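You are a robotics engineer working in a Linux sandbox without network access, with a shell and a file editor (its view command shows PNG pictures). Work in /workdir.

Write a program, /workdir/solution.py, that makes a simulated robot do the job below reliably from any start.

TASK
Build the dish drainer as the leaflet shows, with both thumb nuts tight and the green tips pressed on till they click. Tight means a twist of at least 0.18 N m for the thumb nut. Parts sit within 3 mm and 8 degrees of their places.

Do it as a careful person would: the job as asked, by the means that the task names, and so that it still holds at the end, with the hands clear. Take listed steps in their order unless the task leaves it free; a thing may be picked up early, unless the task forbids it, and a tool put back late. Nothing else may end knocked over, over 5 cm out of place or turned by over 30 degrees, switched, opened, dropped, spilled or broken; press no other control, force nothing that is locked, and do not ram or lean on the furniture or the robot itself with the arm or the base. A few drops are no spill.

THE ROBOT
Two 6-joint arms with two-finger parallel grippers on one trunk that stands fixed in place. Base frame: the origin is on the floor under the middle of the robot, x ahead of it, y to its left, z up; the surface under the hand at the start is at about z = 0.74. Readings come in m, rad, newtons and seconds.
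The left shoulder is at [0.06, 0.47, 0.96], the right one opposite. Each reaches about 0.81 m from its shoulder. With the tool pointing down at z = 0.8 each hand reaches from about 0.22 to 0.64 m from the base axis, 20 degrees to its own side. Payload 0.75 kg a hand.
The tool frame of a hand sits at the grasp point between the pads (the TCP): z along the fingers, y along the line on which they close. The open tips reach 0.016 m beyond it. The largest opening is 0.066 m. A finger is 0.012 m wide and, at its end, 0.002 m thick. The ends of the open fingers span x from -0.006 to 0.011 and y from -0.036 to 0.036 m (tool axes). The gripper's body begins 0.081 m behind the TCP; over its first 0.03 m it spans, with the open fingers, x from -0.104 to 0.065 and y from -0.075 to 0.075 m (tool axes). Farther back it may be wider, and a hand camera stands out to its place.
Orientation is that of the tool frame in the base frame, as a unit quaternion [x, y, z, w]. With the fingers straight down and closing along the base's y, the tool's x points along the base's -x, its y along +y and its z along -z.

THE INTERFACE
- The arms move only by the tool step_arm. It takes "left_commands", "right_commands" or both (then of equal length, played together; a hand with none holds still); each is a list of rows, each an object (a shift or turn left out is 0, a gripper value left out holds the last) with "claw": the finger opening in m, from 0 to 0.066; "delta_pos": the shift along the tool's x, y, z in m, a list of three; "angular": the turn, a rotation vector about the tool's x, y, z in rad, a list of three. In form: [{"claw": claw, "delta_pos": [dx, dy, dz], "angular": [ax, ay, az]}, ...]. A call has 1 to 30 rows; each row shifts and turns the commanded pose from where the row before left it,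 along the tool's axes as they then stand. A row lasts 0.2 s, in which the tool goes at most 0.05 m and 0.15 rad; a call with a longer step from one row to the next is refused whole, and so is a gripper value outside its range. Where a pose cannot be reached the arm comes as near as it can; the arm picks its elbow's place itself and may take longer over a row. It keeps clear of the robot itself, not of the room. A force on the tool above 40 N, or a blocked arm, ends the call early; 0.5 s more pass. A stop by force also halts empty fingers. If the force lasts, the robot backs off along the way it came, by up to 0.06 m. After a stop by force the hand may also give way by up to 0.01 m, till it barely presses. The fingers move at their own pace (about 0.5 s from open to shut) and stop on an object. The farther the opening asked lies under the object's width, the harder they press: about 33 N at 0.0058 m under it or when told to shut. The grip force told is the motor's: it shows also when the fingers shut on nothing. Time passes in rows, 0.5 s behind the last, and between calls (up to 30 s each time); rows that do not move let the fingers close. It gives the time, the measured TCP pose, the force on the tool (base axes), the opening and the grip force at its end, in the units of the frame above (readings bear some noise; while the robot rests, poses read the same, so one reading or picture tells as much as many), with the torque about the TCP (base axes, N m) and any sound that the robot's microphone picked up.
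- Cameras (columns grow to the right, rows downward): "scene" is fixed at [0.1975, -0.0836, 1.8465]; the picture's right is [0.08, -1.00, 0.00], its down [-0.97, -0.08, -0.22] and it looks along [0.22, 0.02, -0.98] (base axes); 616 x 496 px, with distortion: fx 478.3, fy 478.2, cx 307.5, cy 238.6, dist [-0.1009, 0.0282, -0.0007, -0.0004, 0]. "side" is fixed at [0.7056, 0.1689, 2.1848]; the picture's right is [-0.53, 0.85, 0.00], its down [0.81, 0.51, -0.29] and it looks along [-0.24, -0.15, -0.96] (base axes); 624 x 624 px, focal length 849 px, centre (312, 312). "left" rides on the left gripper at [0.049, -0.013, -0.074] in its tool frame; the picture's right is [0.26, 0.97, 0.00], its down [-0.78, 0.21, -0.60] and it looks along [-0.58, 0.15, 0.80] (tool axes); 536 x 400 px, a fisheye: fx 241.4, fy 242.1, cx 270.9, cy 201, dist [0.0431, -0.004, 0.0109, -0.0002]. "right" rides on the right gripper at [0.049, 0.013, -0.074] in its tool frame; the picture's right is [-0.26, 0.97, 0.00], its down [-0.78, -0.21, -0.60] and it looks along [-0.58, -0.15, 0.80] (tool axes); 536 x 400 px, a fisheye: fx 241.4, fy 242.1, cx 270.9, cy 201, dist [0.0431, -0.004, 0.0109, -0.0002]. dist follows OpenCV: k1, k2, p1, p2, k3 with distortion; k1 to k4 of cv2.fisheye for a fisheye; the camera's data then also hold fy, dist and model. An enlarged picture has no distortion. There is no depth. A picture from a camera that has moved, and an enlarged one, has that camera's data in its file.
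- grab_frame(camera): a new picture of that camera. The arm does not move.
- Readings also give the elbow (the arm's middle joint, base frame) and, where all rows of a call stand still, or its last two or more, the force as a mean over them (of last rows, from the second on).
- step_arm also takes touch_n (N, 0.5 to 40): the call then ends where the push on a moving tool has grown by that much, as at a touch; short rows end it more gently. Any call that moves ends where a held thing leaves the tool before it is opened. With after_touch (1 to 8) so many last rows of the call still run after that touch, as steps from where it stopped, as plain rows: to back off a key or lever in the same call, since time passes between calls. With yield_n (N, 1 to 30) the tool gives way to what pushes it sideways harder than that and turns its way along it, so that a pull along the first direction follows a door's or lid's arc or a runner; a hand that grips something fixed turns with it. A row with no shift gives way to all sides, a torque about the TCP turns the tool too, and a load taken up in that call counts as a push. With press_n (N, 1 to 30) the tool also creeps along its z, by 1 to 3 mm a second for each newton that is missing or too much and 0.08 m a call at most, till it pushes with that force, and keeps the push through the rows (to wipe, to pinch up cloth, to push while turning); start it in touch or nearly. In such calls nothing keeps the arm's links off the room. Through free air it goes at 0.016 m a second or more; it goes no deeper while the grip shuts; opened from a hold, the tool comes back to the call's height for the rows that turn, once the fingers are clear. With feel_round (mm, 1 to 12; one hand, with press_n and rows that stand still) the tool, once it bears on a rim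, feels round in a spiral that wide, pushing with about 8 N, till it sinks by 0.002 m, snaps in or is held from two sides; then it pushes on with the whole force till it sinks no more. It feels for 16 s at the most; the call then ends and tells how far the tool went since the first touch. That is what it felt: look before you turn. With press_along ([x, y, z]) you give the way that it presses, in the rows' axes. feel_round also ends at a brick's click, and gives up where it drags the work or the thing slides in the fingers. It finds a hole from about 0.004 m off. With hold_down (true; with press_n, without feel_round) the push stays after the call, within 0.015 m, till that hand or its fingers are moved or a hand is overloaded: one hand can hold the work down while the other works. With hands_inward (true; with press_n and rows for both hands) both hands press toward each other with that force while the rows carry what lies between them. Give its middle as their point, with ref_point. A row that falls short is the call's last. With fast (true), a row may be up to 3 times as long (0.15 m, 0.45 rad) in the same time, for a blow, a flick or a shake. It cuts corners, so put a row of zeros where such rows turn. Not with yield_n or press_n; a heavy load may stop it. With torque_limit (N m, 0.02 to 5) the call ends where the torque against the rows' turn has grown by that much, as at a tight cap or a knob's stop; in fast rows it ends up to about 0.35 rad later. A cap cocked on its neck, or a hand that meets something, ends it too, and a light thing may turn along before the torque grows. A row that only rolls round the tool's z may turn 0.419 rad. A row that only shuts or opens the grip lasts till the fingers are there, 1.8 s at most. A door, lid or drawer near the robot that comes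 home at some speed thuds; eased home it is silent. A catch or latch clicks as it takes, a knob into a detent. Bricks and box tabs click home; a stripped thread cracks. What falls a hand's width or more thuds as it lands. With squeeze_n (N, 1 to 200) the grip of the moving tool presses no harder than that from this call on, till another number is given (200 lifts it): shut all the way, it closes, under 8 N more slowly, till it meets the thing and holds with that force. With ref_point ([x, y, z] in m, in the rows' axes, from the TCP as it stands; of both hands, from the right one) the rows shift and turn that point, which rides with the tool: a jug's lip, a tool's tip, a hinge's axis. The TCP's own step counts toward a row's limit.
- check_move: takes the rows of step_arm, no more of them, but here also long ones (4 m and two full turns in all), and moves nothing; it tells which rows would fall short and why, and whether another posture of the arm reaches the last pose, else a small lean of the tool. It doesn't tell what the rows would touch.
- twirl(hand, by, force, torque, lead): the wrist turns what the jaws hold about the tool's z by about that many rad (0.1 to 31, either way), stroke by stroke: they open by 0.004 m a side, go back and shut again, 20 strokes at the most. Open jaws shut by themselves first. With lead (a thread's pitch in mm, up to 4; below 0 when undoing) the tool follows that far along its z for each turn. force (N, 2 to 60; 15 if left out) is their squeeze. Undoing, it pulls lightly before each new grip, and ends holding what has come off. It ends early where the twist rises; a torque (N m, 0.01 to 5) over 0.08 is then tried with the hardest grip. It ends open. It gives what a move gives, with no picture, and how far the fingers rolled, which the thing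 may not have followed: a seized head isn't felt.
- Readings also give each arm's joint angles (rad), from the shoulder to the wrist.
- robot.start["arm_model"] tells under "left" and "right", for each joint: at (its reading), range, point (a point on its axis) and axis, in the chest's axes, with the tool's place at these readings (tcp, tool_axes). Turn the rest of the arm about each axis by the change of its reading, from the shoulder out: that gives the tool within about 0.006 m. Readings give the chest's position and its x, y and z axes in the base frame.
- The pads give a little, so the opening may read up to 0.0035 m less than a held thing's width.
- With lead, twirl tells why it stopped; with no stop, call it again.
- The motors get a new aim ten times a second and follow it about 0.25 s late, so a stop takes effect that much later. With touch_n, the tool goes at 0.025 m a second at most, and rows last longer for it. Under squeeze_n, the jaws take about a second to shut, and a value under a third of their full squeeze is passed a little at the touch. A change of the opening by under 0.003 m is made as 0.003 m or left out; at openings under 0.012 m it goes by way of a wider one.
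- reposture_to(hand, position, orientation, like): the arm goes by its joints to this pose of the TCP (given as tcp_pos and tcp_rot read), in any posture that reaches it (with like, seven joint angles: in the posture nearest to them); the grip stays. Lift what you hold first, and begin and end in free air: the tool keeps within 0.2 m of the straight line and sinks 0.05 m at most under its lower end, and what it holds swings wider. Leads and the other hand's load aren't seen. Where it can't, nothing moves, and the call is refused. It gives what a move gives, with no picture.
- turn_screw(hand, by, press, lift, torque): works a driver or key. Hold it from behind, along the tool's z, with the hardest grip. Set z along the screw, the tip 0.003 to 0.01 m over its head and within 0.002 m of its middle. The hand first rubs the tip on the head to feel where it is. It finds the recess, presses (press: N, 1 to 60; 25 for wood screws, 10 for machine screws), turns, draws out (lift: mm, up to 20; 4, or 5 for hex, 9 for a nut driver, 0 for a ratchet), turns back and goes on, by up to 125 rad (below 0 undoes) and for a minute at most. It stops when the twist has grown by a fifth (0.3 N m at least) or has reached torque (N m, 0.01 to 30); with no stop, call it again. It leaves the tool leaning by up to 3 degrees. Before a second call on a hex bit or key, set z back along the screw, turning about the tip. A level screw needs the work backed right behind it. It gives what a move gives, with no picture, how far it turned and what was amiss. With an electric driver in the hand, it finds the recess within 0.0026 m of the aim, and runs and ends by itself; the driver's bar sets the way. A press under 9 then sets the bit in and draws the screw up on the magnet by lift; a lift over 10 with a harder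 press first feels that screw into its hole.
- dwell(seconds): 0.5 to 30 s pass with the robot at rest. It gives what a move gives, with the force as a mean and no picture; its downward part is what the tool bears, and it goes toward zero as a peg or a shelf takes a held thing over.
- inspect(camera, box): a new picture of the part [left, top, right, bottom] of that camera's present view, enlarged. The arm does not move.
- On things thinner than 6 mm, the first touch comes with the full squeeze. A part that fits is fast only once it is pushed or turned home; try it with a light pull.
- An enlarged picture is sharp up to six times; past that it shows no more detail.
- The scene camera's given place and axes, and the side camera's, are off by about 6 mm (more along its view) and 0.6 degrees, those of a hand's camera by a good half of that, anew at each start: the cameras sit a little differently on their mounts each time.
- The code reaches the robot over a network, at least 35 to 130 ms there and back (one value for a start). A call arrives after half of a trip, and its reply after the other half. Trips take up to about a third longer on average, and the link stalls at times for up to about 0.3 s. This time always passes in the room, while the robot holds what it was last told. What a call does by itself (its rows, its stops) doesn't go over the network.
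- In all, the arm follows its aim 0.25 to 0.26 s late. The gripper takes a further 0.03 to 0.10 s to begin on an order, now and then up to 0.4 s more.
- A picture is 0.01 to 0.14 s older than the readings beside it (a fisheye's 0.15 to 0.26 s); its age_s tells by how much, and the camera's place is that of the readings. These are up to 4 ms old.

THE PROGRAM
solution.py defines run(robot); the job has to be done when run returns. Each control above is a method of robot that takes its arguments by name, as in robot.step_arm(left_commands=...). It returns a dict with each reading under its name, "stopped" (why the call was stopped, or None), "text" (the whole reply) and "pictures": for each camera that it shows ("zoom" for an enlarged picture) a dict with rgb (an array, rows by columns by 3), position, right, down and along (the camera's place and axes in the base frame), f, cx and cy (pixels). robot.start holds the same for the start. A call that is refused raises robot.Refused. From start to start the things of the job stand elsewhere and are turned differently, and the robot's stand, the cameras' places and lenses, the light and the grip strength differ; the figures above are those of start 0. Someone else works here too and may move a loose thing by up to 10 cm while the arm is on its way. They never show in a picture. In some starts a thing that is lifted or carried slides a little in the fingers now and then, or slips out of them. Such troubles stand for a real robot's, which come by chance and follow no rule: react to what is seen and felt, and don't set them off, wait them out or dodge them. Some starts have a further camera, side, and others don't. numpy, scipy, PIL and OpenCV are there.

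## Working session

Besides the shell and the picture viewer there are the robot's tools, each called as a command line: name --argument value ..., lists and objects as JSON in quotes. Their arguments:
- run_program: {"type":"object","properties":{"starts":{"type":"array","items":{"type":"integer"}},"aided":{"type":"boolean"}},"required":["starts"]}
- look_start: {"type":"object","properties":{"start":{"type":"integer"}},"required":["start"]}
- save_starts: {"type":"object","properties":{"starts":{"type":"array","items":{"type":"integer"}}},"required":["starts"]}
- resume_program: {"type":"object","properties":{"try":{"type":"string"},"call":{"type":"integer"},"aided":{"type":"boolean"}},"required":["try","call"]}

Start 0 reads:
clock: 0.0
left_tcp_pos: [0.3509, 0.0253, 0.9996]
left_tcp_rot: [0.003, 1.0, 0.008, -0.005]
left_wrist_force: [0.6, 0.6, 0.1]
left_ft_torque: [0.01, -0.03, 0.03]
left_width: 0.0659
left_grip_force: 0.0
left_joint angles: [0.991, 0.702, 0.0, 0.705, 0.0, 1.754, 0.984]
left_elbow: [0.1909, 0.2701, 1.151]
right_tcp_pos: [0.4547, -0.3697, 0.9907]
right_tcp_rot: [-0.001, 1.0, -0.001, -0.007]
right_wrist_force: [1.0, -0.1, 0.6]
right_ft_torque: [0.02, 0.02, -0.01]
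right_width: 0.0659
right_grip_force: 0.1
right_joint angles: [0.248, 0.188, 0.0, 1.559, 0.002, 1.408, 0.244]
right_elbow: [0.1709, -0.4419, 1.2429]
chest position: [0.0001, -0.0, 0.9598]
chest axes: [[1.0, 0.0, 0.0], [0.0, 1.0, 0.0], [0.0, 0.0, 1.0]]
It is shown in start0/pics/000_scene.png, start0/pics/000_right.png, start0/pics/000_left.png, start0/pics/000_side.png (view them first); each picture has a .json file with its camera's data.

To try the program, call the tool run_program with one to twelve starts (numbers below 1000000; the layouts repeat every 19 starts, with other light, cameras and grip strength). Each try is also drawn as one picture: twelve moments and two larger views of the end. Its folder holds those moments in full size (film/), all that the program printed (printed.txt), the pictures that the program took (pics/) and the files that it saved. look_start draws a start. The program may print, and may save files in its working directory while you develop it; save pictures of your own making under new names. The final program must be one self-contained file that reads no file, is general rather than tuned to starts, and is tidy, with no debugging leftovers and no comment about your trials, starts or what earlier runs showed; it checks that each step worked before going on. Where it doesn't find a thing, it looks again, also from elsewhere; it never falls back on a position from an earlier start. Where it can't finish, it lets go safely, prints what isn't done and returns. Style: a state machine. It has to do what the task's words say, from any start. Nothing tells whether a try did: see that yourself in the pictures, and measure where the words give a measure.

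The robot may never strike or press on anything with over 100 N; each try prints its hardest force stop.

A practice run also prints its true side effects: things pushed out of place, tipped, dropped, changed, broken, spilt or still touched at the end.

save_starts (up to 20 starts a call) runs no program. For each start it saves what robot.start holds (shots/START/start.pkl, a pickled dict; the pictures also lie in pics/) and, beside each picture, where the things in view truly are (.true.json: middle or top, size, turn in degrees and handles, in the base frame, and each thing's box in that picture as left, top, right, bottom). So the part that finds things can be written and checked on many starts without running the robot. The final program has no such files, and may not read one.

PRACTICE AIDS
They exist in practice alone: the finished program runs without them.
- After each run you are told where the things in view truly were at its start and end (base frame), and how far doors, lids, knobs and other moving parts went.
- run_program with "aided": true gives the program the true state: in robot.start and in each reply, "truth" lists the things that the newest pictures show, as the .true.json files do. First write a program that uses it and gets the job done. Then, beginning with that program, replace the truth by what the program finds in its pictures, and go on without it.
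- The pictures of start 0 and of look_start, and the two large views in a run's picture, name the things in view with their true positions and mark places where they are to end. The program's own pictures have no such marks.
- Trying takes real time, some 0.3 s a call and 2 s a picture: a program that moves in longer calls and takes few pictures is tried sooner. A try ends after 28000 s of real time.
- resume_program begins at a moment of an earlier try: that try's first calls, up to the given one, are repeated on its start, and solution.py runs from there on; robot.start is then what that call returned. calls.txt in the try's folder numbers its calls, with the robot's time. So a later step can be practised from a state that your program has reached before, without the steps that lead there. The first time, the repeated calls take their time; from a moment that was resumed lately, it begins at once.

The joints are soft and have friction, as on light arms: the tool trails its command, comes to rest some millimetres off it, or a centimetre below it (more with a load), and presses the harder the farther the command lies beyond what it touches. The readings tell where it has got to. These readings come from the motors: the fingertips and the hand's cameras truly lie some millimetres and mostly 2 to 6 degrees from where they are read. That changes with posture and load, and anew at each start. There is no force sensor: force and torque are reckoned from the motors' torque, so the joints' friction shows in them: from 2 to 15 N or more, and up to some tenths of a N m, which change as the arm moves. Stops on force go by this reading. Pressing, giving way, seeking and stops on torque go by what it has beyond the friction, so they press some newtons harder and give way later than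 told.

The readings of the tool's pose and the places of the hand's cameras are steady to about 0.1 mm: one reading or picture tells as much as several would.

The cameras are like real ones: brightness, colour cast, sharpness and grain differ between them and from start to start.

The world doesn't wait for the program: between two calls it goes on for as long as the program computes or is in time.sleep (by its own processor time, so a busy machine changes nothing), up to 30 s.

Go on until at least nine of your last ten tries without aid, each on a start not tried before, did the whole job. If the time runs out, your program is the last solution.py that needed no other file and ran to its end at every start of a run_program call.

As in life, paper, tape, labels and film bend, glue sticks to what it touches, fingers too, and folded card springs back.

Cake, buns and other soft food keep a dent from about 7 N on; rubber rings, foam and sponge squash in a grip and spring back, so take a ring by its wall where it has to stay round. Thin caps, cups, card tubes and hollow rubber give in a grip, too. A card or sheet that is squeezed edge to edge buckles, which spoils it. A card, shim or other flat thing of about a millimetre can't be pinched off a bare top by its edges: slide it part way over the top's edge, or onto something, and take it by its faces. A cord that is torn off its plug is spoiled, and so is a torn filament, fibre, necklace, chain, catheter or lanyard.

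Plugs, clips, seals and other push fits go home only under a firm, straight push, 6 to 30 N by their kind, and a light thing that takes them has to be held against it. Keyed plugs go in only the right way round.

```bash
cd /workdir; ls -laR . | head -50; cat start0/pics/*.json | head -150; nproc; free -g; python3 -V
```

```text
.:
total 16
drwxr-xr-x  4 agent agent 4096 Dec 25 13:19 .
drwxr-xr-x 22 root  root  4096 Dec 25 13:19 ..
drwxr-xr-x  2 agent agent 4096 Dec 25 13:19 pics
drwxr-xr-x  3 agent agent 4096 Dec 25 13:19 start0

./pics:
total 8
drwxr-xr-x 2 agent agent 4096 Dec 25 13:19 .
drwxr-xr-x 4 agent agent 4096 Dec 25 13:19 ..

./start0:
total 12
drwxr-xr-x 3 agent agent 4096 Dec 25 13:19 .
drwxr-xr-x 4 agent agent 4096 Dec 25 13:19 ..
drwxr-xr-x 2 agent agent 4096 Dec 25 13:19 pics

./start0/pics:
total 1536
drwxr-xr-x 2 agent agent   4096 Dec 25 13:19 .
drwxr-xr-x 3 agent agent   4096 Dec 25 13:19 ..
-rw-r--r-- 1 agent agent    273 Jan  1  1970 000_left.json
-rw-r--r-- 1 agent agent 310372 Jan  1  1970 000_left.png
-rw-r--r-- 1 agent agent    277 Jan  1  1970 000_right.json
-rw-r--r-- 1 agent agent 275213 Jan  1  1970 000_right.png
-rw-r--r-- 1 agent agent    278 Jan  1  1970 000_scene.json
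-rw-r--r-- 1 agent agent 422790 Jan  1  1970 000_scene.png
-rw-r--r-- 1 agent agent    198 Jan  1  1970 000_side.json
-rw-r--r-- 1 agent agent 532074 Jan  1  1970 000_side.png
{"position": [0.3032, 0.0115, 1.0744], "right": [-0.2497, 0.9681, 0.0174], "down": [0.7829, 0.1913, 0.592], "along": [0.5698, 0.1616, -0.8058], "f": 241.4, "cx": 270.9, "cy": 201.0, "fy": 242.1, "dist": [0.0431, -0.004, 0.0109, -0.0002], "model": "fisheye", "age_s": 0.238}{"position": [0.4074, -0.3564, 1.0654], "right": [0.2539, 0.9672, -0.0056], "down": [0.7842, -0.2024, 0.5865], "along": [0.5661, -0.1533, -0.8099], "f": 241.4, "cx": 270.9, "cy": 201.0, "fy": 242.1, "dist": [0.0431, -0.004, 0.0109, -0.0002], "model": "fisheye", "age_s": 0.174}{"position": [0.1975, -0.0836, 1.8465], "right": [0.0801, -0.9968, 0.0], "down": [-0.9726, -0.0782, -0.219], "along": [0.2183, 0.0175, -0.9757], "f": 478.3, "cx": 307.5, "cy": 238.6, "fy": 478.2, "dist": [-0.1009, 0.0282, -0.0007, -0.0004, 0], "model": "radial", "age_s": 0.019}{"position": [0.7056, 0.1689, 2.1848], "right": [-0.5318, 0.8469, 0.0], "down": [0.8116, 0.5097, -0.2855], "along": [-0.2418, -0.1518, -0.9584], "f": 849.2, "cx": 312.0, "cy": 312.0, "age_s": 0.023}2
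               total        used        free      shared  buff/cache   available
Mem:               3           0           3           0           0           3
Swap:              0           0           0
Python 3.13.15
```

View /workdir/start0/pics/000_scene.png

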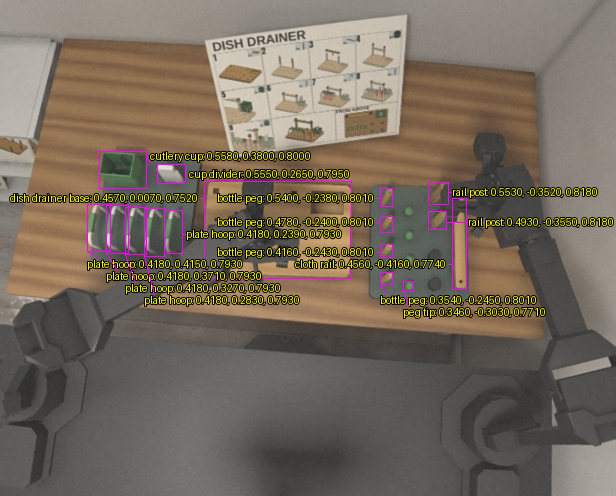

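View /workdir/start0/pics/000_right.png

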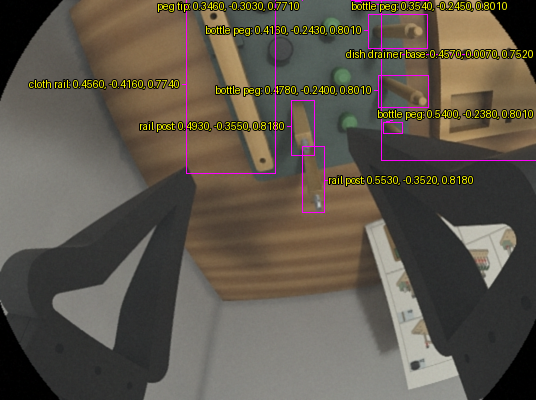

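View /workdir/start0/pics/000_left.png

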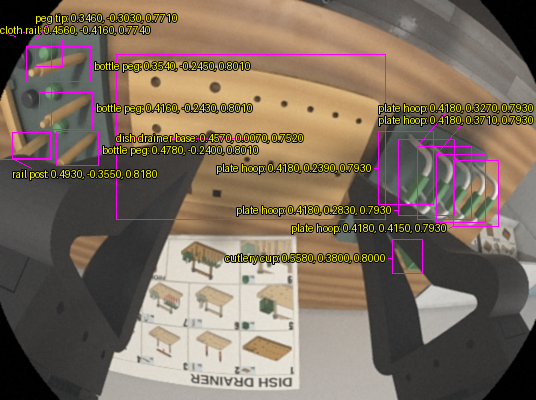

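View /workdir/start0/pics/000_side.png

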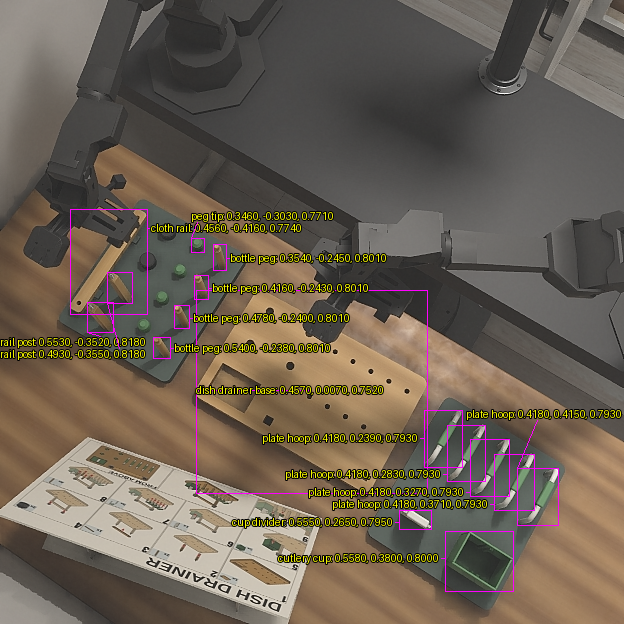

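save_starts --starts '[0,1,2,3,4,5,6,7,8,9,10,11,12,13,14,15,16,17,18]'

```text
shots/0: start.pkl, pics/000_scene.true.json, pics/000_right.true.json, pics/000_left.true.json, pics/000_side.true.json
shots/1: start.pkl, pics/000_scene.true.json, pics/000_right.true.json, pics/000_left.true.json, pics/000_side.true.json
shots/2: start.pkl, pics/000_scene.true.json, pics/000_right.true.json, pics/000_left.true.json, pics/000_side.true.json
shots/3: start.pkl, pics/000_scene.true.json, pics/000_right.true.json, pics/000_left.true.json, pics/000_side.true.json
shots/4: start.pkl, pics/000_scene.true.json, pics/000_right.true.json, pics/000_left.true.json, pics/000_side.true.json
shots/5: start.pkl, pics/000_scene.true.json, pics/000_right.true.json, pics/000_left.true.json, pics/000_side.true.json
shots/6: start.pkl, pics/000_scene.true.json, pics/000_right.true.json, pics/000_left.true.json, pics/000_side.true.json
shots/7: start.pkl, pics/000_scene.true.json, pics/000_right.true.json, pics/000_left.true.json, pics/000_side.true.json
shots/8: start.pkl, pics/000_scene.true.json, pics/000_right.true.json, pics/000_left.true.json, pics/000_side.true.json
shots/9: start.pkl, pics/000_scene.true.json, pics/000_right.true.json, pics/000_left.true.json, pics/000_side.true.json
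shots/10: start.pkl, pics/000_scene.true.json, pics/000_right.true.json, pics/000_left.true.json, pics/000_side.true.json
shots/11: start.pkl, pics/000_scene.true.json, pics/000_right.true.json, pics/000_left.true.json, pics/000_side.true.json
shots/12: start.pkl, pics/000_scene.true.json, pics/000_right.true.json, pics/000_left.true.json, pics/000_side.true.json
shots/13: start.pkl, pics/000_scene.true.json, pics/000_right.true.json, pics/000_left.true.json, pics/000_side.true.json
shots/14: start.pkl, pics/000_scene.true.json, pics/000_right.true.json, pics/000_left.true.json, pics/000_side.true.json
shots/15: start.pkl, pics/000_scene.true.json, pics/000_right.true.json, pics/000_left.true.json, pics/000_side.true.json
shots/16: start.pkl, pics/000_scene.true.json, pics/000_right.true.json, pics/000_left.true.json, pics/000_side.true.json
shots/17: start.pkl, pics/000_scene.true.json, pics/000_right.true.json, pics/000_left.true.json, pics/000_side.true.json
shots/18: start.pkl, pics/000_scene.true.json, pics/000_right.true.json, pics/000_left.true.json, pics/000_side.true.json
```

```bash
cd /workdir; cat > solution.py <<'E'
import numpy as np
from PIL import Image
def run(robot):
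    print({k:v for k,v in robot.start.items() if k not in('pictures',)})
    n=0
    for box in ([200,10,410,160],[205,35,310,105],[300,20,405,90],[215,80,320,155],[305,70,410,145]):
        r=robot.inspect(camera='scene',box=box)
        print(r['text'], r['pictures']['zoom']['rgb'].shape, {k:v for k,v in r['pictures']['zoom'].items() if k!='rgb'})
        Image.fromarray(r['pictures']['zoom']['rgb']).save(f'leaf{n}.png'); n+=1
E
```

```text
(no output)
```

run_program --starts '[0]' --aided true

```text
start 0: the program ran to its end; ended at 1 s after 5 calls; force stops 0; side effects: none; picture: runs/002_start0/film.png
truly, at the start (base frame, m): dish drainer base middle [0.457, 0.007, 0.752], turned -87.0 degrees; plate hoop middle [0.418, 0.415, 0.793], turned -90.0 degrees; plate hoop middle [0.418, 0.371, 0.793], turned -90.0 degrees; plate hoop middle [0.418, 0.327, 0.793], turned -90.0 degrees; plate hoop middle [0.418, 0.283, 0.793], turned -90.0 degrees; plate hoop middle [0.418, 0.239, 0.793], turned -90.0 degrees; bottle peg middle [0.354, -0.245, 0.801], turned -88.0 degrees; bottle peg middle [0.416, -0.243, 0.801], turned -88.0 degrees; bottle peg middle [0.478, -0.24, 0.801], turned -88.0 degrees; bottle peg middle [0.54, -0.238, 0.801], turned -88.0 degrees; rail post middle [0.553, -0.352, 0.818], turned -88.0 degrees; rail post middle [0.493, -0.355, 0.818], turned -88.0 degrees; cloth rail middle [0.456, -0.416, 0.774], turned 2.0 degrees; cutlery cup middle [0.558, 0.38, 0.8], turned -90.0 degrees; cup divider middle [0.555, 0.265, 0.795], turned 0.0 degrees; peg tip middle [0.346, -0.303, 0.771], turned -88.0 degrees
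truly, at the end (base frame, m): dish drainer base middle [0.457, 0.007, 0.752], turned -87.0 degrees; plate hoop middle [0.418, 0.415, 0.793], turned -90.0 degrees; plate hoop middle [0.418, 0.371, 0.793], turned -90.0 degrees; plate hoop middle [0.418, 0.327, 0.793], turned -90.0 degrees; plate hoop middle [0.418, 0.283, 0.793], turned -90.0 degrees; plate hoop middle [0.418, 0.239, 0.793], turned -90.0 degrees; bottle peg middle [0.354, -0.245, 0.801], turned -88.0 degrees; bottle peg middle [0.416, -0.243, 0.801], turned -88.0 degrees; bottle peg middle [0.478, -0.24, 0.801], turned -88.0 degrees; bottle peg middle [0.54, -0.238, 0.801], turned -88.0 degrees; rail post middle [0.553, -0.352, 0.818], turned -88.0 degrees; rail post middle [0.493, -0.355, 0.818], turned -88.0 degrees; cloth rail middle [0.456, -0.416, 0.774], turned 2.0 degrees; cutlery cup middle [0.558, 0.38, 0.8], turned -90.0 degrees; cup divider middle [0.555, 0.265, 0.795], turned 0.0 degrees; peg tip middle [0.346, -0.303, 0.771], turned -88.0 degrees
.5472, -0.0006], [0.0111, -0.0158, 0.9998]], 'slides': [False, False, False, False, False, False, False], 'tcp': [0.3508, 0.0252, 0.0398], 'tool_axes': [[-0.9999, 0.0062, 0.0104], [0.0064, 0.9999, 0.0158], [-0.0103, 0.0158, -0.9998]]}, 'right': {'at': [0.24784, 0.18919, 0.0, 1.55875, 0.00209, 1.40866, 0.24452], 'range': [[-3.05433, 3.05433], [-1.81514, 1.22173], [0.0, 0.0], [0.03491, 3.10669], [-3.05433, 3.05433], [-1.8326, 2.19911], [-3.05433, 3.05433]], 'point': [[0.06, -0.47, -0.0481], [0.06, -0.47, 0.0], [0.06, -0.47, 0.0], [0.1714, -0.4418, 0.2835], [0.3622, -0.3935, 0.2482], [0.4577, -0.3694, 0.2306], [0.4561, -0.3695, 0.1258]], 'axis': [[0.0, 0.0, 1.0], [-0.2454, 0.9694, 0.0], [0.0, 0.0, 0.0], [-0.2454, 0.9694, 0.0], [0.9543, 0.2415, -0.1762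], [-0.245, 0.9695, 0.002], [-0.0151, -0.0018, -0.9999]], 'slides': [False, False, False, False, False, False, False], 'tcp': [0.4547, -0.3697, 0.0309], 'tool_axes': [[-0.9999, -0.0021, 0.0143], [-0.0022, 1.0, -0.0017], [-0.0143, -0.0018, -0.9999]]}}}
2.86 times; it has an f, cx and cy of its own (500, 616, 3) {'position': array([ 0.1975, -0.0836,  1.8465]), 'right': array([ 0.0801, -0.9968,  0.    ]), 'down': array([-0.9726, -0.0782, -0.219 ]), 'along': array([ 0.2183,  0.0175, -0.9757]), 'f': 1365.9, 'cx': 315.1, 'cy': 697.8, 'age_s': 0.029}
5.74 times; it has an f, cx and cy of its own (500, 616, 3) {'position': array([ 0.1975, -0.0836,  1.8465]), 'right': array([ 0.0801, -0.9968,  0.    ]), 'down': array([-0.9726, -0.0782, -0.219 ]), 'along': array([ 0.2183,  0.0175, -0.9757]), 'f': 2746.3, 'cx': 601.1, 'cy': 1234.0, 'age_s': 0.025}
5.73 times; it has an f, cx and cy of its own (500, 616, 3) {'position': array([ 0.1975, -0.0836,  1.8465]), 'right': array([ 0.0801, -0.9968,  0.    ]), 'down': array([-0.9726, -0.0782, -0.219 ]), 'along': array([ 0.2183,  0.0175, -0.9757]), 'f': 2739.5, 'cx': 43.6, 'cy': 1321.0, 'age_s': 0.021}
5.78 times; it has an f, cx and cy of its own (500, 616, 3) {'position': array([ 0.1975, -0.0836,  1.8465]), 'right': array([ 0.0801, -0.9968,  0.    ]), 'down': array([-0.9726, -0.0782, -0.219 ]), 'along': array([ 0.2183,  0.0175, -0.9757]), 'f': 2766.9, 'cx': 542.5, 'cy': 957.7, 'age_s': 0.05}
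5.77 times; it has an f, cx and cy of its own (500, 616, 3) {'position': array([ 0.1975, -0.0836,  1.8465]), 'right': array([ 0.0801, -0.9968,  0.    ]), 'down': array([-0.9726, -0.0782, -0.219 ]), 'along': array([ 0.2183,  0.0175, -0.9757]), 'f': 2760.0, 'cx': 14.3, 'cy': 1015.9, 'age_s': 0.036}
```

```bash
cd /workdir; ls -R runs | head -50; cat runs/002_start0/printed.txt | head -c 9000; echo; cat shots/0/pics/000_side.true.json
```

```text
runs:
002_start0

runs/002_start0:
calls.txt
film
film.png
leaf0.png
leaf1.png
leaf2.png
leaf3.png
leaf4.png
pics
printed.txt
solution.py

runs/002_start0/film:
00_0s.png
01_0s.png
02_0s.png
03_0s.png
04_0s.png
05_0s.png
06_1s.png
07_1s.png
08_1s.png
09_1s.png
10_1s.png
11_1s.png

runs/002_start0/pics:
000_left.json
000_left.png
000_right.json
000_right.png
000_scene.json
000_scene.png
000_side.json
000_side.png
001_zoom.json
001_zoom.png
002_zoom.json
002_zoom.png
003_zoom.json
003_zoom.png
004_zoom.json
004_zoom.png
005_zoom.json
005_zoom.png
{'stopped': None, 'text': 'clock: 0.0\nleft_tcp_pos: [0.3509, 0.0253, 0.9996]\nleft_tcp_rot: [0.003, 1.0, 0.008, -0.005]\nleft_wrist_force: [0.6, 0.6, 0.1]\nleft_ft_torque: [0.01, -0.03, 0.03]\nleft_width: 0.0659\nleft_grip_force: 0.0\nleft_joint angles: [0.991, 0.702, 0.0, 0.705, 0.0, 1.754, 0.984]\nleft_elbow: [0.1909, 0.2701, 1.151]\nright_tcp_pos: [0.4547, -0.3697, 0.9907]\nright_tcp_rot: [-0.001, 1.0, -0.001, -0.007]\nright_wrist_force: [1.0, -0.1, 0.6]\nright_ft_torque: [0.02, 0.02, -0.01]\nright_width: 0.0659\nright_grip_force: 0.1\nright_joint angles: [0.248, 0.188, 0.0, 1.559, 0.002, 1.408, 0.244]\nright_elbow: [0.1709, -0.4419, 1.2429]\nchest position: [0.0001, -0.0, 0.9598]\nchest axes: [[1.0, 0.0, 0.0], [0.0, 1.0, 0.0], [0.0, 0.0, 1.0]]', 'clock': 0.0, 'left_tcp_pos': [0.3509,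 0.0253, 0.9996], 'left_tcp_rot': [0.003, 1.0, 0.008, -0.005], 'left_wrist_force': [0.6, 0.6, 0.1], 'left_ft_torque': [0.01, -0.03, 0.03], 'left_width': 0.0659, 'left_grip_force': 0.0, 'left_joint angles': [0.991, 0.702, 0.0, 0.705, 0.0, 1.754, 0.984], 'left_elbow': [0.1909, 0.2701, 1.151], 'right_tcp_pos': [0.4547, -0.3697, 0.9907], 'right_tcp_rot': [-0.001, 1.0, -0.001, -0.007], 'right_wrist_force': [1.0, -0.1, 0.6], 'right_ft_torque': [0.02, 0.02, -0.01], 'right_width': 0.0659, 'right_grip_force': 0.1, 'right_joint angles': [0.248, 0.188, 0.0, 1.559, 0.002, 1.408, 0.244], 'right_elbow': [0.1709, -0.4419, 1.2429], 'chest position': [0.0001, -0.0, 0.9598], 'chest axes': [[1.0, 0.0, 0.0], [0.0, 1.0, 0.0], [0.0, 0.0, 1.0]], 'truth': [{'name': 'dish drainer base', 'centre': [0.457, 0.007, 0.752], 'size': [0.34, 0.22, 0.025], 'yaw': -87.0, 'tilt': 0, 'foot_top_z': [0.74, 0.765]}, {'name': 'plate hoop', 'centre': [0.418, 0.415, 0.793], 'size': [0.012, 0.1, 0.096], 'yaw': -90.0, 'tilt': 0, 'foot_top_z': [0.745, 0.841]}, {'name': 'plate hoop', 'centre': [0.418, 0.371, 0.793], 'size': [0.012, 0.1, 0.096], 'yaw': -90.0, 'tilt': 0, 'foot_top_z': [0.745, 0.841]}, {'name': 'plate hoop', 'centre': [0.418, 0.327, 0.793], 'size': [0.012, 0.1, 0.096], 'yaw': -90.0, 'tilt': 0, 'foot_top_z': [0.745, 0.841]}, {'name': 'plate hoop', 'centre': [0.418, 0.283, 0.793], 'size': [0.012, 0.1, 0.096], 'yaw': -90.0, 'tilt': 0, 'foot_top_z': [0.745, 0.841]}, {'name': 'plate hoop', 'centre': [0.418, 0.239, 0.793], 'size': [0.012, 0.1, 0.096], 'yaw': -90.0, 'tilt': 0, 'foot_top_z': [0.745, 0.841]}, {'name': 'bottle peg', 'centre': [0.354, -0.245, 0.801], 'size': [0.014, 0.014, 0.112], 'yaw': -88.0, 'tilt': 0, 'foot_top_z': [0.745, 0.857]}, {'name': 'bottle peg', 'centre': [0.416, -0.243, 0.801], 'size':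 [0.014, 0.014, 0.112], 'yaw': -88.0, 'tilt': 0, 'foot_top_z': [0.745, 0.857]}, {'name': 'bottle peg', 'centre': [0.478, -0.24, 0.801], 'size': [0.014, 0.014, 0.112], 'yaw': -88.0, 'tilt': 0, 'foot_top_z': [0.745, 0.857]}, {'name': 'bottle peg', 'centre': [0.54, -0.238, 0.801], 'size': [0.014, 0.014, 0.112], 'yaw': -88.0, 'tilt': 0, 'foot_top_z': [0.745, 0.857]}, {'name': 'rail post', 'centre': [0.553, -0.352, 0.818], 'size': [0.014, 0.014, 0.146], 'yaw': -88.0, 'tilt': 0, 'foot_top_z': [0.745, 0.891]}, {'name': 'rail post', 'centre': [0.493, -0.355, 0.818], 'size': [0.014, 0.014, 0.146], 'yaw': -88.0, 'tilt': 0, 'foot_top_z': [0.745, 0.891]}, {'name': 'cloth rail', 'centre': [0.456, -0.416, 0.774], 'size': [0.215, 0.024, 0.012], 'yaw': 2.0, 'tilt': 0, 'foot_top_z': [0.768, 0.78]}, {'name': 'cutlery cup', 'centre': [0.558, 0.38, 0.8], 'size': [0.076, 0.056, 0.08], 'yaw': -90.0, 'tilt': 0, 'foot_top_z': [0.76, 0.84]}, {'name': 'cup divider', 'centre': [0.555, 0.265, 0.795], 'size': [0.012, 0.049, 0.1], 'yaw': 0.0, 'tilt': 2, 'foot_top_z': [0.745, 0.845]}, {'name': 'peg tip', 'centre': [0.346, -0.303, 0.771], 'size': [0.021, 0.021, 0.023], 'yaw': -88.0, 'tilt': 0, 'foot_top_z': [0.76, 0.783]}], 'arm_model': {'left': {'at': [0.9917, 0.7025, 0.0, 0.70441, 0.0007, 1.75406, 0.98471], 'range': [[-3.05433, 3.05433], [-1.81514, 1.22173], [0.0, 0.0], [0.03491, 3.10669], [-3.05433, 3.05433], [-1.8326, 2.19911], [-3.05433, 3.05433]], 'point': [[0.06, 0.47, -0.048], [0.06, 0.47, 0.0], [0.06, 0.47, 0.0], [0.191, 0.2697, 0.1905], [0.2989, 0.1046, 0.2232], [0.3529, 0.022, 0.2395], [0.3518, 0.0237, 0.1348]], 'axis': [[0.0, 0.0, -1.0], [0.8369, 0.5473, 0.0], [0.0, 0.0, 0.0], [0.8369, 0.5473, 0.0], [-0.54, 0.8257, -0.1632], [0.837, 0.5472, -0.0006], [0.0111, -0.0158, 0.9998]], 'slides': [False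, False, False, False, False, False, False], 'tcp': [0.3508, 0.0252, 0.0398], 'tool_axes': [[-0.9999, 0.0062, 0.0104], [0.0064, 0.9999, 0.0158], [-0.0103, 0.0158, -0.9998]]}, 'right': {'at': [0.24784, 0.18919, 0.0, 1.55875, 0.00209, 1.40866, 0.24452], 'range': [[-3.05433, 3.05433], [-1.81514, 1.22173], [0.0, 0.0], [0.03491, 3.10669], [-3.05433, 3.05433], [-1.8326, 2.19911], [-3.05433, 3.05433]], 'point': [[0.06, -0.47, -0.0481], [0.06, -0.47, 0.0], [0.06, -0.47, 0.0], [0.1714, -0.4418, 0.2835], [0.3622, -0.3935, 0.2482], [0.4577, -0.3694, 0.2306], [0.4561, -0.3695, 0.1258]], 'axis': [[0.0, 0.0, 1.0], [-0.2454, 0.9694, 0.0], [0.0, 0.0, 0.0], [-0.2454, 0.9694, 0.0], [0.9543, 0.2415, -0.1762], [-0.245, 0.9695, 0.002], [-0.0151, -0.0018, -0.9999]], 'slides': [False, False, False, False, False, False, False], 'tcp': [0.4547, -0.3697, 0.0309], 'tool_axes': [[-0.9999, -0.0021, 0.0143], [-0.0022, 1.0, -0.0017], [-0.0143, -0.0018, -0.9999]]}}}
2.86 times; it has an f, cx and cy of its own (500, 616, 3) {'position': array([ 0.1975, -0.0836,  1.8465]), 'right': array([ 0.0801, -0.9968,  0.    ]), 'down': array([-0.9726, -0.0782, -0.219 ]), 'along': array([ 0.2183,  0.0175, -0.9757]), 'f': 1365.9, 'cx': 315.1, 'cy': 697.8, 'age_s': 0.029}
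5.74 times; it has an f, cx and cy of its own (500, 616, 3) {'position': array([ 0.1975, -0.0836,  1.8465]), 'right': array([ 0.0801, -0.9968,  0.    ]), 'down': array([-0.9726, -0.0782, -0.219 ]), 'along': array([ 0.2183,  0.0175, -0.9757]), 'f': 2746.3, 'cx': 601.1, 'cy': 1234.0, 'age_s': 0.025}
5.73 times; it has an f, cx and cy of its own (500, 616, 3) {'position': array([ 0.1975, -0.0836,  1.8465]), 'right': array([ 0.0801, -0.9968,  0.    ]), 'down': array([-0.9726, -0.0782, -0.219 ]), 'along': array([ 0.2183,  0.0175, -0.9757]), 'f': 2739.5, 'cx': 43.6, 'cy': 1321.0, 'age_s': 0.021}
5.78 times; it has an f, cx and cy of its own (500, 616, 3) {'position': array([ 0.1975, -0.0836,  1.8465]), 'right': array([ 0.0801, -0.9968,  0.    ]), 'down': array([-0.9726, -0.0782, -0.219 ]), 'along': array([ 0.2183,  0.0175, -0.9757]), 'f': 2766.9, 'cx': 542.5, 'cy': 957.7, 'age_s': 0.05}
5.77 times; it has an f, cx and cy of its own (500, 616, 3) {'position': array([ 0.1975, -0.0836,  1.8465]), 'right': array([ 0.0801, -0.9968,  0.    ]), 'down': array([-0.9726, -0.0782, -0.219 ]), 'along': array([ 0.2183,  0.0175, -0.9757]), 'f': 2760.0, 'cx': 14.3, 'cy': 1015.9, 'age_s': 0.036}

{"time_s": 0.0, "things": [{"name": "dish drainer base", "centre": [0.457, 0.007, 0.752], "size": [0.34, 0.22, 0.025], "yaw": -87.0, "tilt": 0, "foot_top_z": [0.74, 0.765], "box": [196, 290, 427, 493]}, {"name": "plate hoop", "centre": [0.418, 0.415, 0.793], "size": [0.012, 0.1, 0.096], "yaw": -90.0, "tilt": 0, "foot_top_z": [0.745, 0.841], "box": [517, 468, 558, 525]}, {"name": "plate hoop", "centre": [0.418, 0.371, 0.793], "size": [0.012, 0.1, 0.096], "yaw": -90.0, "tilt": 0, "foot_top_z": [0.745, 0.841], "box": [494, 454, 534, 510]}, {"name": "plate hoop", "centre": [0.418, 0.327, 0.793], "size": [0.012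, 0.1, 0.096], "yaw": -90.0, "tilt": 0, "foot_top_z": [0.745, 0.841], "box": [470, 439, 509, 496]}, {"name": "plate hoop", "centre": [0.418, 0.283, 0.793], "size": [0.012, 0.1, 0.096], "yaw": -90.0, "tilt": 0, "foot_top_z": [0.745, 0.841], "box": [447, 425, 485, 481]}, {"name": "plate hoop", "centre": [0.418, 0.239, 0.793], "size": [0.012, 0.1, 0.096], "yaw": -90.0, "tilt": 0, "foot_top_z": [0.745, 0.841], "box": [424, 410, 462, 467]}, {"name": "bottle peg", "centre": [0.354, -0.245, 0.801], "size": [0.014, 0.014, 0.112], "yaw": -88.0, "tilt": 0, "foot_top_z": [0.745, 0.857], "box": [213, 244, 226, 270]}, {"name": "bottle peg", "centre": [0.416, -0.243, 0.801], "size": [0.014, 0.014, 0.112], "yaw": -88.0, "tilt": 0, "foot_top_z": [0.745, 0.857], "box": [194, 275, 208, 299]}, {"name": "bottle peg", "centre": [0.478, -0.24, 0.801], "size": [0.014, 0.014, 0.112], "yaw": -88.0, "tilt": 0, "foot_top_z": [0.745, 0.857], "box": [174, 305, 189, 328]}, {"name": "bottle peg", "centre": [0.54, -0.238, 0.801], "size": [0.014, 0.014, 0.112], "yaw": -88.0, "tilt": 0, "foot_top_z": [0.745, 0.857], "box": [153, 337, 170, 358]}, {"name": "rail post", "centre": [0.553, -0.352, 0.818], "size": [0.014, 0.014, 0.146], "yaw": -88.0, "tilt": 0, "foot_top_z": [0.745, 0.891], "box": [87, 302, 113, 332]}, {"name": "rail post", "centre": [0.493, -0.355, 0.818], "size": [0.014, 0.014, 0.146], "yaw": -88.0, "tilt": 0, "foot_top_z": [0.745, 0.891], "box": [107, 272, 132, 303]}, {"name": "cloth rail", "centre": [0.456, -0.416, 0.774], "size": [0.215, 0.024, 0.012], "yaw": 2.0, "tilt": 0, "foot_top_z": [0.768, 0.78], "box": [70, 209, 147, 314]}, {"name": "cutlery cup", "centre": [0.558, 0.38, 0.8], "size": [0.076, 0.056, 0.08], "yaw": -90.0, "tilt": 0, "foot_top_z": [0.76, 0.84], "box": [445, 531, 513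, 591]}, {"name": "cup divider", "centre": [0.555, 0.265, 0.795], "size": [0.012, 0.049, 0.1], "yaw": 0.0, "tilt": 2, "foot_top_z": [0.745, 0.845], "box": [399, 510, 431, 529]}, {"name": "peg tip", "centre": [0.346, -0.303, 0.771], "size": [0.021, 0.021, 0.023], "yaw": -88.0, "tilt": 0, "foot_top_z": [0.76, 0.783], "box": [191, 238, 204, 252]}]}
```

View /workdir/runs/002_start0/film.png

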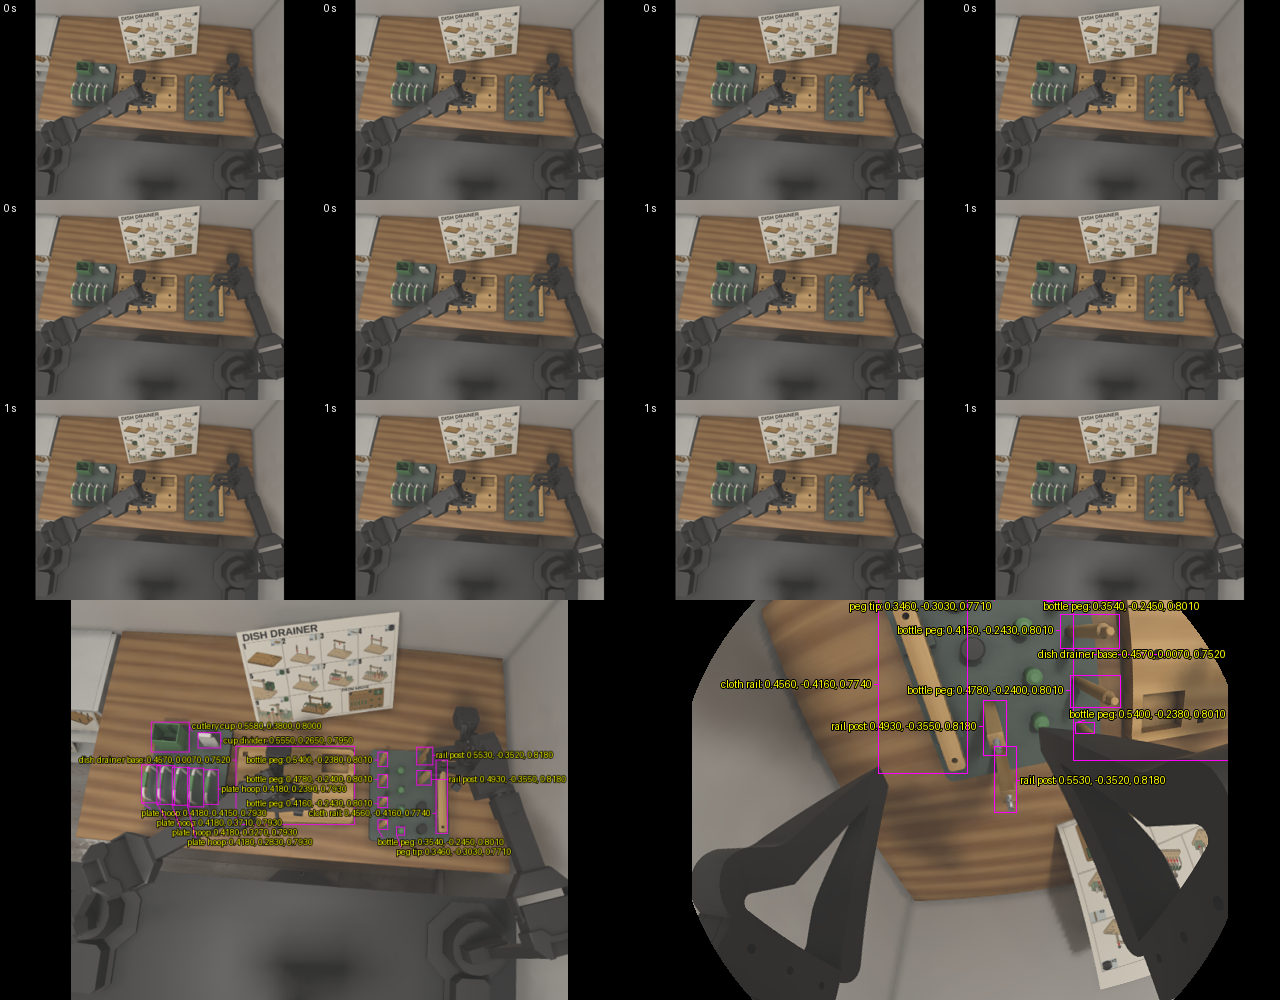

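View /workdir/runs/002_start0/leaf0.png

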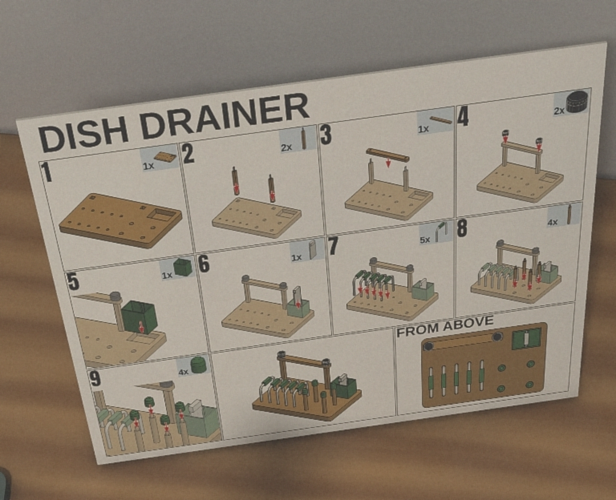

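```bash
cd /workdir; python3 -c "
from PIL import Image
im=Image.new('RGB',(1232,1000))
for i in range(4):
    im.paste(Image.open(f'runs/002_start0/leaf{i+1}.png'),((i%2)*616,(i//2)*500))
im.save('pics/leaf.png')"
```

```text
(no output)
```

View /workdir/pics/leaf.png

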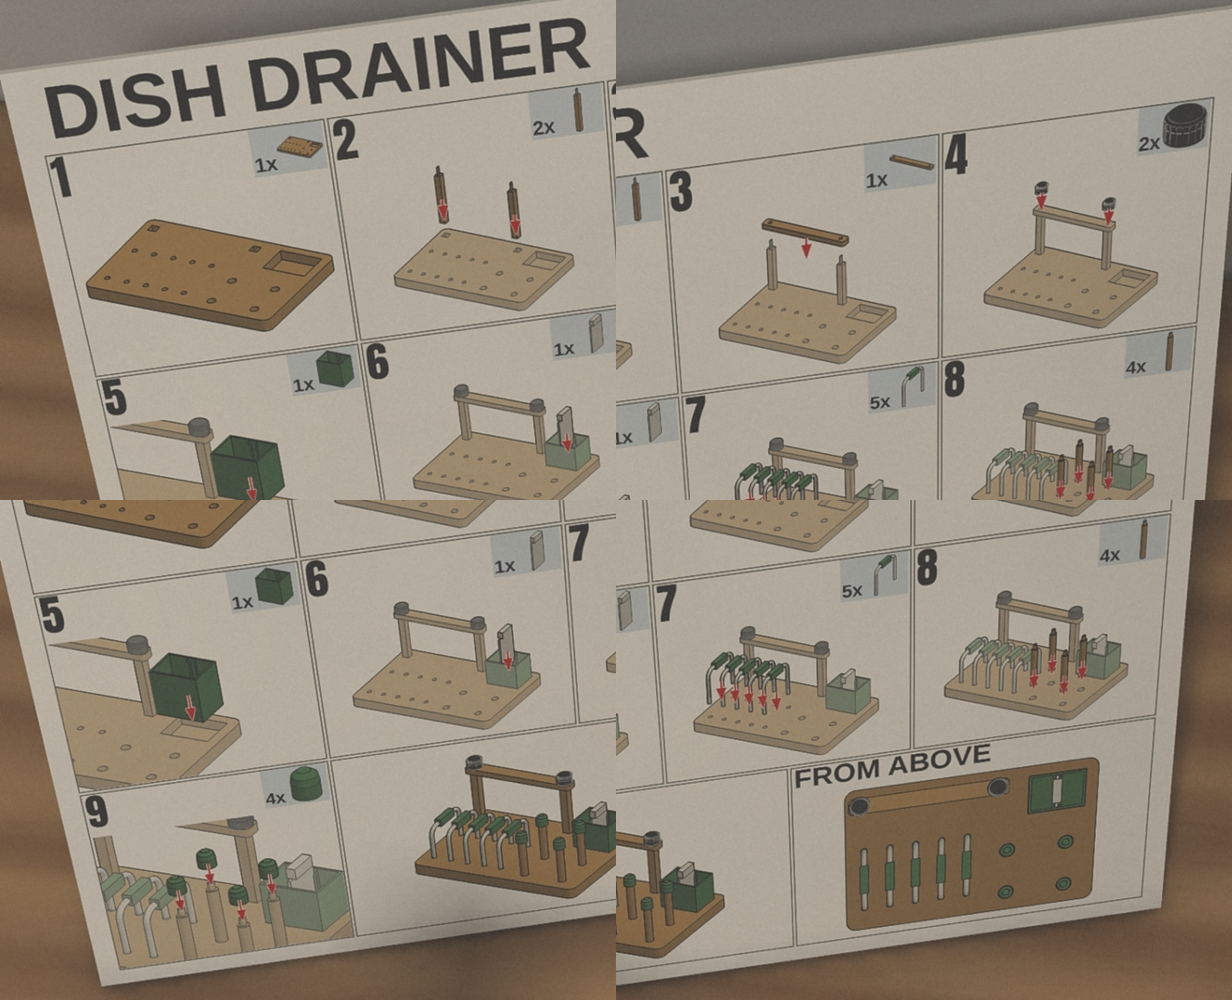

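```bash
cd /workdir; ls shots/0 shots/0/pics; python3 -c "
from PIL import Image
import pickle, json, os
import numpy as np
ims=[]
for s in range(19):
    d=pickle.load(open(f'shots/{s}/start.pkl','rb'))
    p=d['pictures']
    ims.append(Image.fromarray(p['scene']['rgb']))
    print(s, list(p), p['scene']['rgb'].shape, p['left']['rgb'].shape,np.round(p['scene']['position'],3), p['scene']['f'], p['left']['f'],p['right']['f'], d['left_tcp_pos'], d['right_tcp_pos'], d['chest position'])
for k in range(0,19,6):
    im=Image.new('RGB',(616*3,496*2))
    for i,a in enumerate(ims[k:k+6]): im.paste(a,((i%3)*616,(i//3)*496))
    im.save(f'pics/all{k}.png')
"
python3 - <<'E'
import json
for s in range(19):
    T={}
    allth=[]
    for c in ('scene','side','left','right'):
        try: t=json.load(open(f'/workdir/shots/{s}/pics/000_{c}.true.json'))['things']
        except Exception as e: continue
        for x in t:
            key=(x['name'],tuple(x['centre']))
            T[key]=x
    print('start',s)
    names={}
    for (n,c),x in T.items(): names.setdefault(n,[]).append((c,x['yaw']))
    for n,v in names.items(): print('   ',n,[ (x['size']) for (nn,c),x in T.items() if nn==n][0],v)
    if s>=3: break
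E
```

```text
shots/0:
pics
start.pkl

shots/0/pics:
000_left.json
000_left.png
000_left.true.json
000_right.json
000_right.png
000_right.true.json
000_scene.json
000_scene.png
000_scene.true.json
000_side.json
000_side.png
000_side.true.json
0 ['scene', 'right', 'left', 'side'] (496, 616, 3) (400, 536, 3) [ 0.198 -0.084  1.846] 478.3 241.4 241.4 [0.3509, 0.0253, 0.9996] [0.4547, -0.3697, 0.9907] [0.0001, -0.0, 0.9598]
1 ['scene', 'right', 'left', 'side'] (496, 616, 3) (400, 536, 3) [ 0.755 -0.521  1.599] 460.5 241.4 241.4 [0.2875, 0.0057, 1.0408] [0.3509, -0.3541, 1.0364] [0.0001, -0.0, 0.96]
2 ['scene', 'right', 'left', 'side'] (496, 616, 3) (400, 536, 3) [-0.132 -0.37   1.572] 438.2 241.4 241.4 [0.3504, 0.027, 0.9563] [0.437, -0.393, 1.0099] [0.0001, -0.0001, 0.9602]
3 ['scene', 'right', 'left', 'side'] (496, 616, 3) (400, 536, 3) [0.221 0.213 1.817] 428.3 241.4 241.4 [0.3514, 0.0068, 0.956] [0.355, -0.371, 1.0654] [-0.0002, -0.0001, 0.9598]
4 ['scene', 'right', 'left', 'side'] (496, 616, 3) (400, 536, 3) [0.156 0.166 1.803] 511.2 241.4 241.4 [0.348, 0.0532, 0.9826] [0.3648, -0.3837, 1.0394] [-0.0, -0.0, 0.9599]
5 ['scene', 'right', 'left', 'side'] (496, 616, 3) (400, 536, 3) [0.369 1.016 1.678] 600.4 241.4 241.4 [0.2873, 0.018, 1.039] [0.389, -0.4321, 1.0782] [-0.0, 0.0001, 0.9601]
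6 ['scene', 'right', 'left', 'side'] (496, 616, 3) (400, 536, 3) [0.697 0.566 1.515] 460.3 241.4 241.4 [0.2825, -0.0529, 0.9559] [0.257, -0.399, 0.9815] [-0.0002, -0.0, 0.9599]
7 ['scene', 'right', 'left', 'side'] (496, 616, 3) (400, 536, 3) [-0.119  0.497  1.91 ] 621.4 241.4 241.4 [0.2855, -0.032, 0.9889] [0.3417, -0.4577, 1.0223] [0.0001, 0.0, 0.9598]
8 ['scene', 'right', 'left', 'side'] (496, 616, 3) (400, 536, 3) [0.641 0.719 1.401] 503.7 241.4 241.4 [0.3509, -0.0147, 0.9561] [0.3821, -0.3236, 1.0782] [0.0, 0.0, 0.9602]
9 ['scene', 'right', 'left', 'side'] (496, 616, 3) (400, 536, 3) [-0.079 -0.354  1.647] 484.0 241.4 241.4 [0.3492, 0.0404, 0.9566] [0.4185, -0.3632, 1.0679] [-0.0, -0.0, 0.9599]
10 ['scene', 'right', 'left', 'side'] (496, 616, 3) (400, 536, 3) [0.185 0.107 1.834] 453.8 241.4 241.4 [0.2861, -0.0256, 0.9565] [0.3695, -0.4553, 1.0651] [-0.0001, 0.0, 0.96]
11 ['scene', 'right', 'left', 'side'] (496, 616, 3) (400, 536, 3) [0.085 0.349 1.682] 514.4 241.4 241.4 [0.3512, 0.0255, 1.0019] [0.4016, -0.3689, 1.0361] [0.0, -0.0, 0.9599]
12 ['scene', 'right', 'left', 'side'] (496, 616, 3) (400, 536, 3) [-0.193 -0.458  1.477] 503.4 241.4 241.4 [0.3489, 0.0464, 0.9905] [0.3766, -0.3944, 0.9983] [0.0002, 0.0, 0.9601]
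13 ['scene', 'right', 'left', 'side'] (496, 616, 3) (400, 536, 3) [ 0.13  -0.106  1.814] 484.1 241.4 241.4 [0.3515, 0.0036, 0.9561] [0.4049, -0.3682, 1.0452] [-0.0001, 0.0001, 0.9601]
14 ['scene', 'right', 'left', 'side'] (496, 616, 3) (400, 536, 3) [0.459 1.007 1.723] 614.6 241.4 241.4 [0.3515, 0.0113, 0.9559] [0.3558, -0.2624, 1.0015] [-0.0001, -0.0001, 0.9598]
15 ['scene', 'right', 'left', 'side'] (496, 616, 3) (400, 536, 3) [0.433 0.997 1.642] 621.4 241.4 241.4 [0.3512, -0.0116, 0.956] [0.391, -0.4236, 1.0554] [0.0002, 0.0001, 0.9601]
16 ['scene', 'right', 'left', 'side'] (496, 616, 3) (400, 536, 3) [ 0.774 -0.444  1.634] 465.2 241.4 241.4 [0.3508, 0.0253, 0.9945] [0.3513, -0.2895, 1.0487] [-0.0002, 0.0001, 0.9599]
17 ['scene', 'right', 'left', 'side'] (496, 616, 3) (400, 536, 3) [0.632 0.458 1.658] 428.9 241.4 241.4 [0.3515, -0.0007, 0.9558] [0.3417, -0.4333, 1.0111] [0.0002, -0.0, 0.96]
18 ['scene', 'right', 'left', 'side'] (496, 616, 3) (400, 536, 3) [0.07  0.406 1.644] 504.0 241.4 241.4 [0.3504, 0.0264, 0.9563] [0.4104, -0.4205, 1.024] [0.0, -0.0, 0.96]
start 0
    dish drainer base [0.34, 0.22, 0.025] [((0.457, 0.007, 0.752), -87.0)]
    plate hoop [0.012, 0.1, 0.096] [((0.418, 0.415, 0.793), -90.0), ((0.418, 0.371, 0.793), -90.0), ((0.418, 0.327, 0.793), -90.0), ((0.418, 0.283, 0.793), -90.0), ((0.418, 0.239, 0.793), -90.0)]
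    bottle peg [0.014, 0.014, 0.112] [((0.354, -0.245, 0.801), -88.0), ((0.416, -0.243, 0.801), -88.0), ((0.478, -0.24, 0.801), -88.0), ((0.54, -0.238, 0.801), -88.0)]
    rail post [0.014, 0.014, 0.146] [((0.553, -0.352, 0.818), -88.0), ((0.493, -0.355, 0.818), -88.0)]
    cloth rail [0.215, 0.024, 0.012] [((0.456, -0.416, 0.774), 2.0)]
    cutlery cup [0.076, 0.056, 0.08] [((0.558, 0.38, 0.8), -90.0)]
    cup divider [0.012, 0.049, 0.1] [((0.555, 0.265, 0.795), 0.0)]
    peg tip [0.021, 0.021, 0.023] [((0.346, -0.303, 0.771), -88.0)]
start 1
    dish drainer base [0.34, 0.22, 0.025] [((0.4, 0.015, 0.752), -92.0)]
    plate hoop [0.012, 0.1, 0.096] [((0.368, 0.415, 0.793), -90.0), ((0.368, 0.371, 0.793), -90.0), ((0.368, 0.327, 0.793), -90.0), ((0.368, 0.283, 0.793), -90.0), ((0.368, 0.239, 0.793), -90.0)]
    bottle peg [0.014, 0.014, 0.112] [((0.335, -0.248, 0.801), -90.0), ((0.397, -0.248, 0.801), -90.0), ((0.459, -0.248, 0.801), -90.0), ((0.521, -0.247, 0.801), -90.0)]
    rail post [0.014, 0.014, 0.146] [((0.53, -0.362, 0.818), -90.0), ((0.47, -0.363, 0.818), -90.0)]
    cloth rail [0.215, 0.024, 0.012] [((0.43, -0.423, 0.774), 0.0)]
    cutlery cup [0.076, 0.056, 0.08] [((0.508, 0.38, 0.8), -90.0)]
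    cup divider [0.012, 0.049, 0.1] [((0.505, 0.265, 0.795), 0.0)]
    peg tip [0.021, 0.021, 0.023] [((0.325, -0.305, 0.771), -90.0)]
start 2
    dish drainer base [0.34, 0.22, 0.025] [((0.4, 0.008, 0.752), -83.0)]
    plate hoop [0.012, 0.1, 0.096] [((0.381, 0.426, 0.793), -94.0), ((0.378, 0.382, 0.793), -94.0), ((0.375, 0.338, 0.793), -94.0), ((0.372, 0.294, 0.793), -94.0), ((0.369, 0.25, 0.793), -94.0)]
    bottle peg [0.014, 0.014, 0.112] [((0.333, -0.23, 0.801), -90.0), ((0.395, -0.23, 0.801), -90.0), ((0.457, -0.23, 0.801), -90.0), ((0.519, -0.23, 0.801), -90.0)]
    rail post [0.014, 0.014, 0.146] [((0.528, -0.345, 0.818), -90.0), ((0.468, -0.345, 0.818), -90.0)]
    cloth rail [0.215, 0.024, 0.012] [((0.428, -0.405, 0.774), 0.0)]
    cutlery cup [0.076, 0.056, 0.08] [((0.518, 0.382, 0.8), -94.0)]
    cup divider [0.012, 0.049, 0.1] [((0.508, 0.267, 0.795), -4.0)]
    peg tip [0.021, 0.021, 0.023] [((0.323, -0.287, 0.771), -90.0)]
start 3
    dish drainer base [0.34, 0.22, 0.025] [((0.466, 0.003, 0.752), -91.0)]
    plate hoop [0.012, 0.1, 0.096] [((0.368, 0.415, 0.793), -90.0), ((0.368, 0.371, 0.793), -90.0), ((0.368, 0.327, 0.793), -90.0), ((0.368, 0.283, 0.793), -90.0), ((0.368, 0.239, 0.793), -90.0)]
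    bottle peg [0.014, 0.014, 0.112] [((0.315, -0.236, 0.801), -94.0), ((0.377, -0.24, 0.801), -94.0), ((0.438, -0.244, 0.801), -94.0), ((0.5, -0.247, 0.801), -94.0)]
    rail post [0.014, 0.014, 0.146] [((0.502, -0.363, 0.818), -94.0), ((0.442, -0.359, 0.818), -94.0)]
    cloth rail [0.215, 0.024, 0.012] [((0.399, -0.416, 0.774), -4.0)]
    cutlery cup [0.076, 0.056, 0.08] [((0.508, 0.38, 0.8), -90.0)]
    cup divider [0.012, 0.049, 0.1] [((0.505, 0.265, 0.795), 0.0)]
    peg tip [0.021, 0.021, 0.023] [((0.301, -0.292, 0.771), -94.0)]
```

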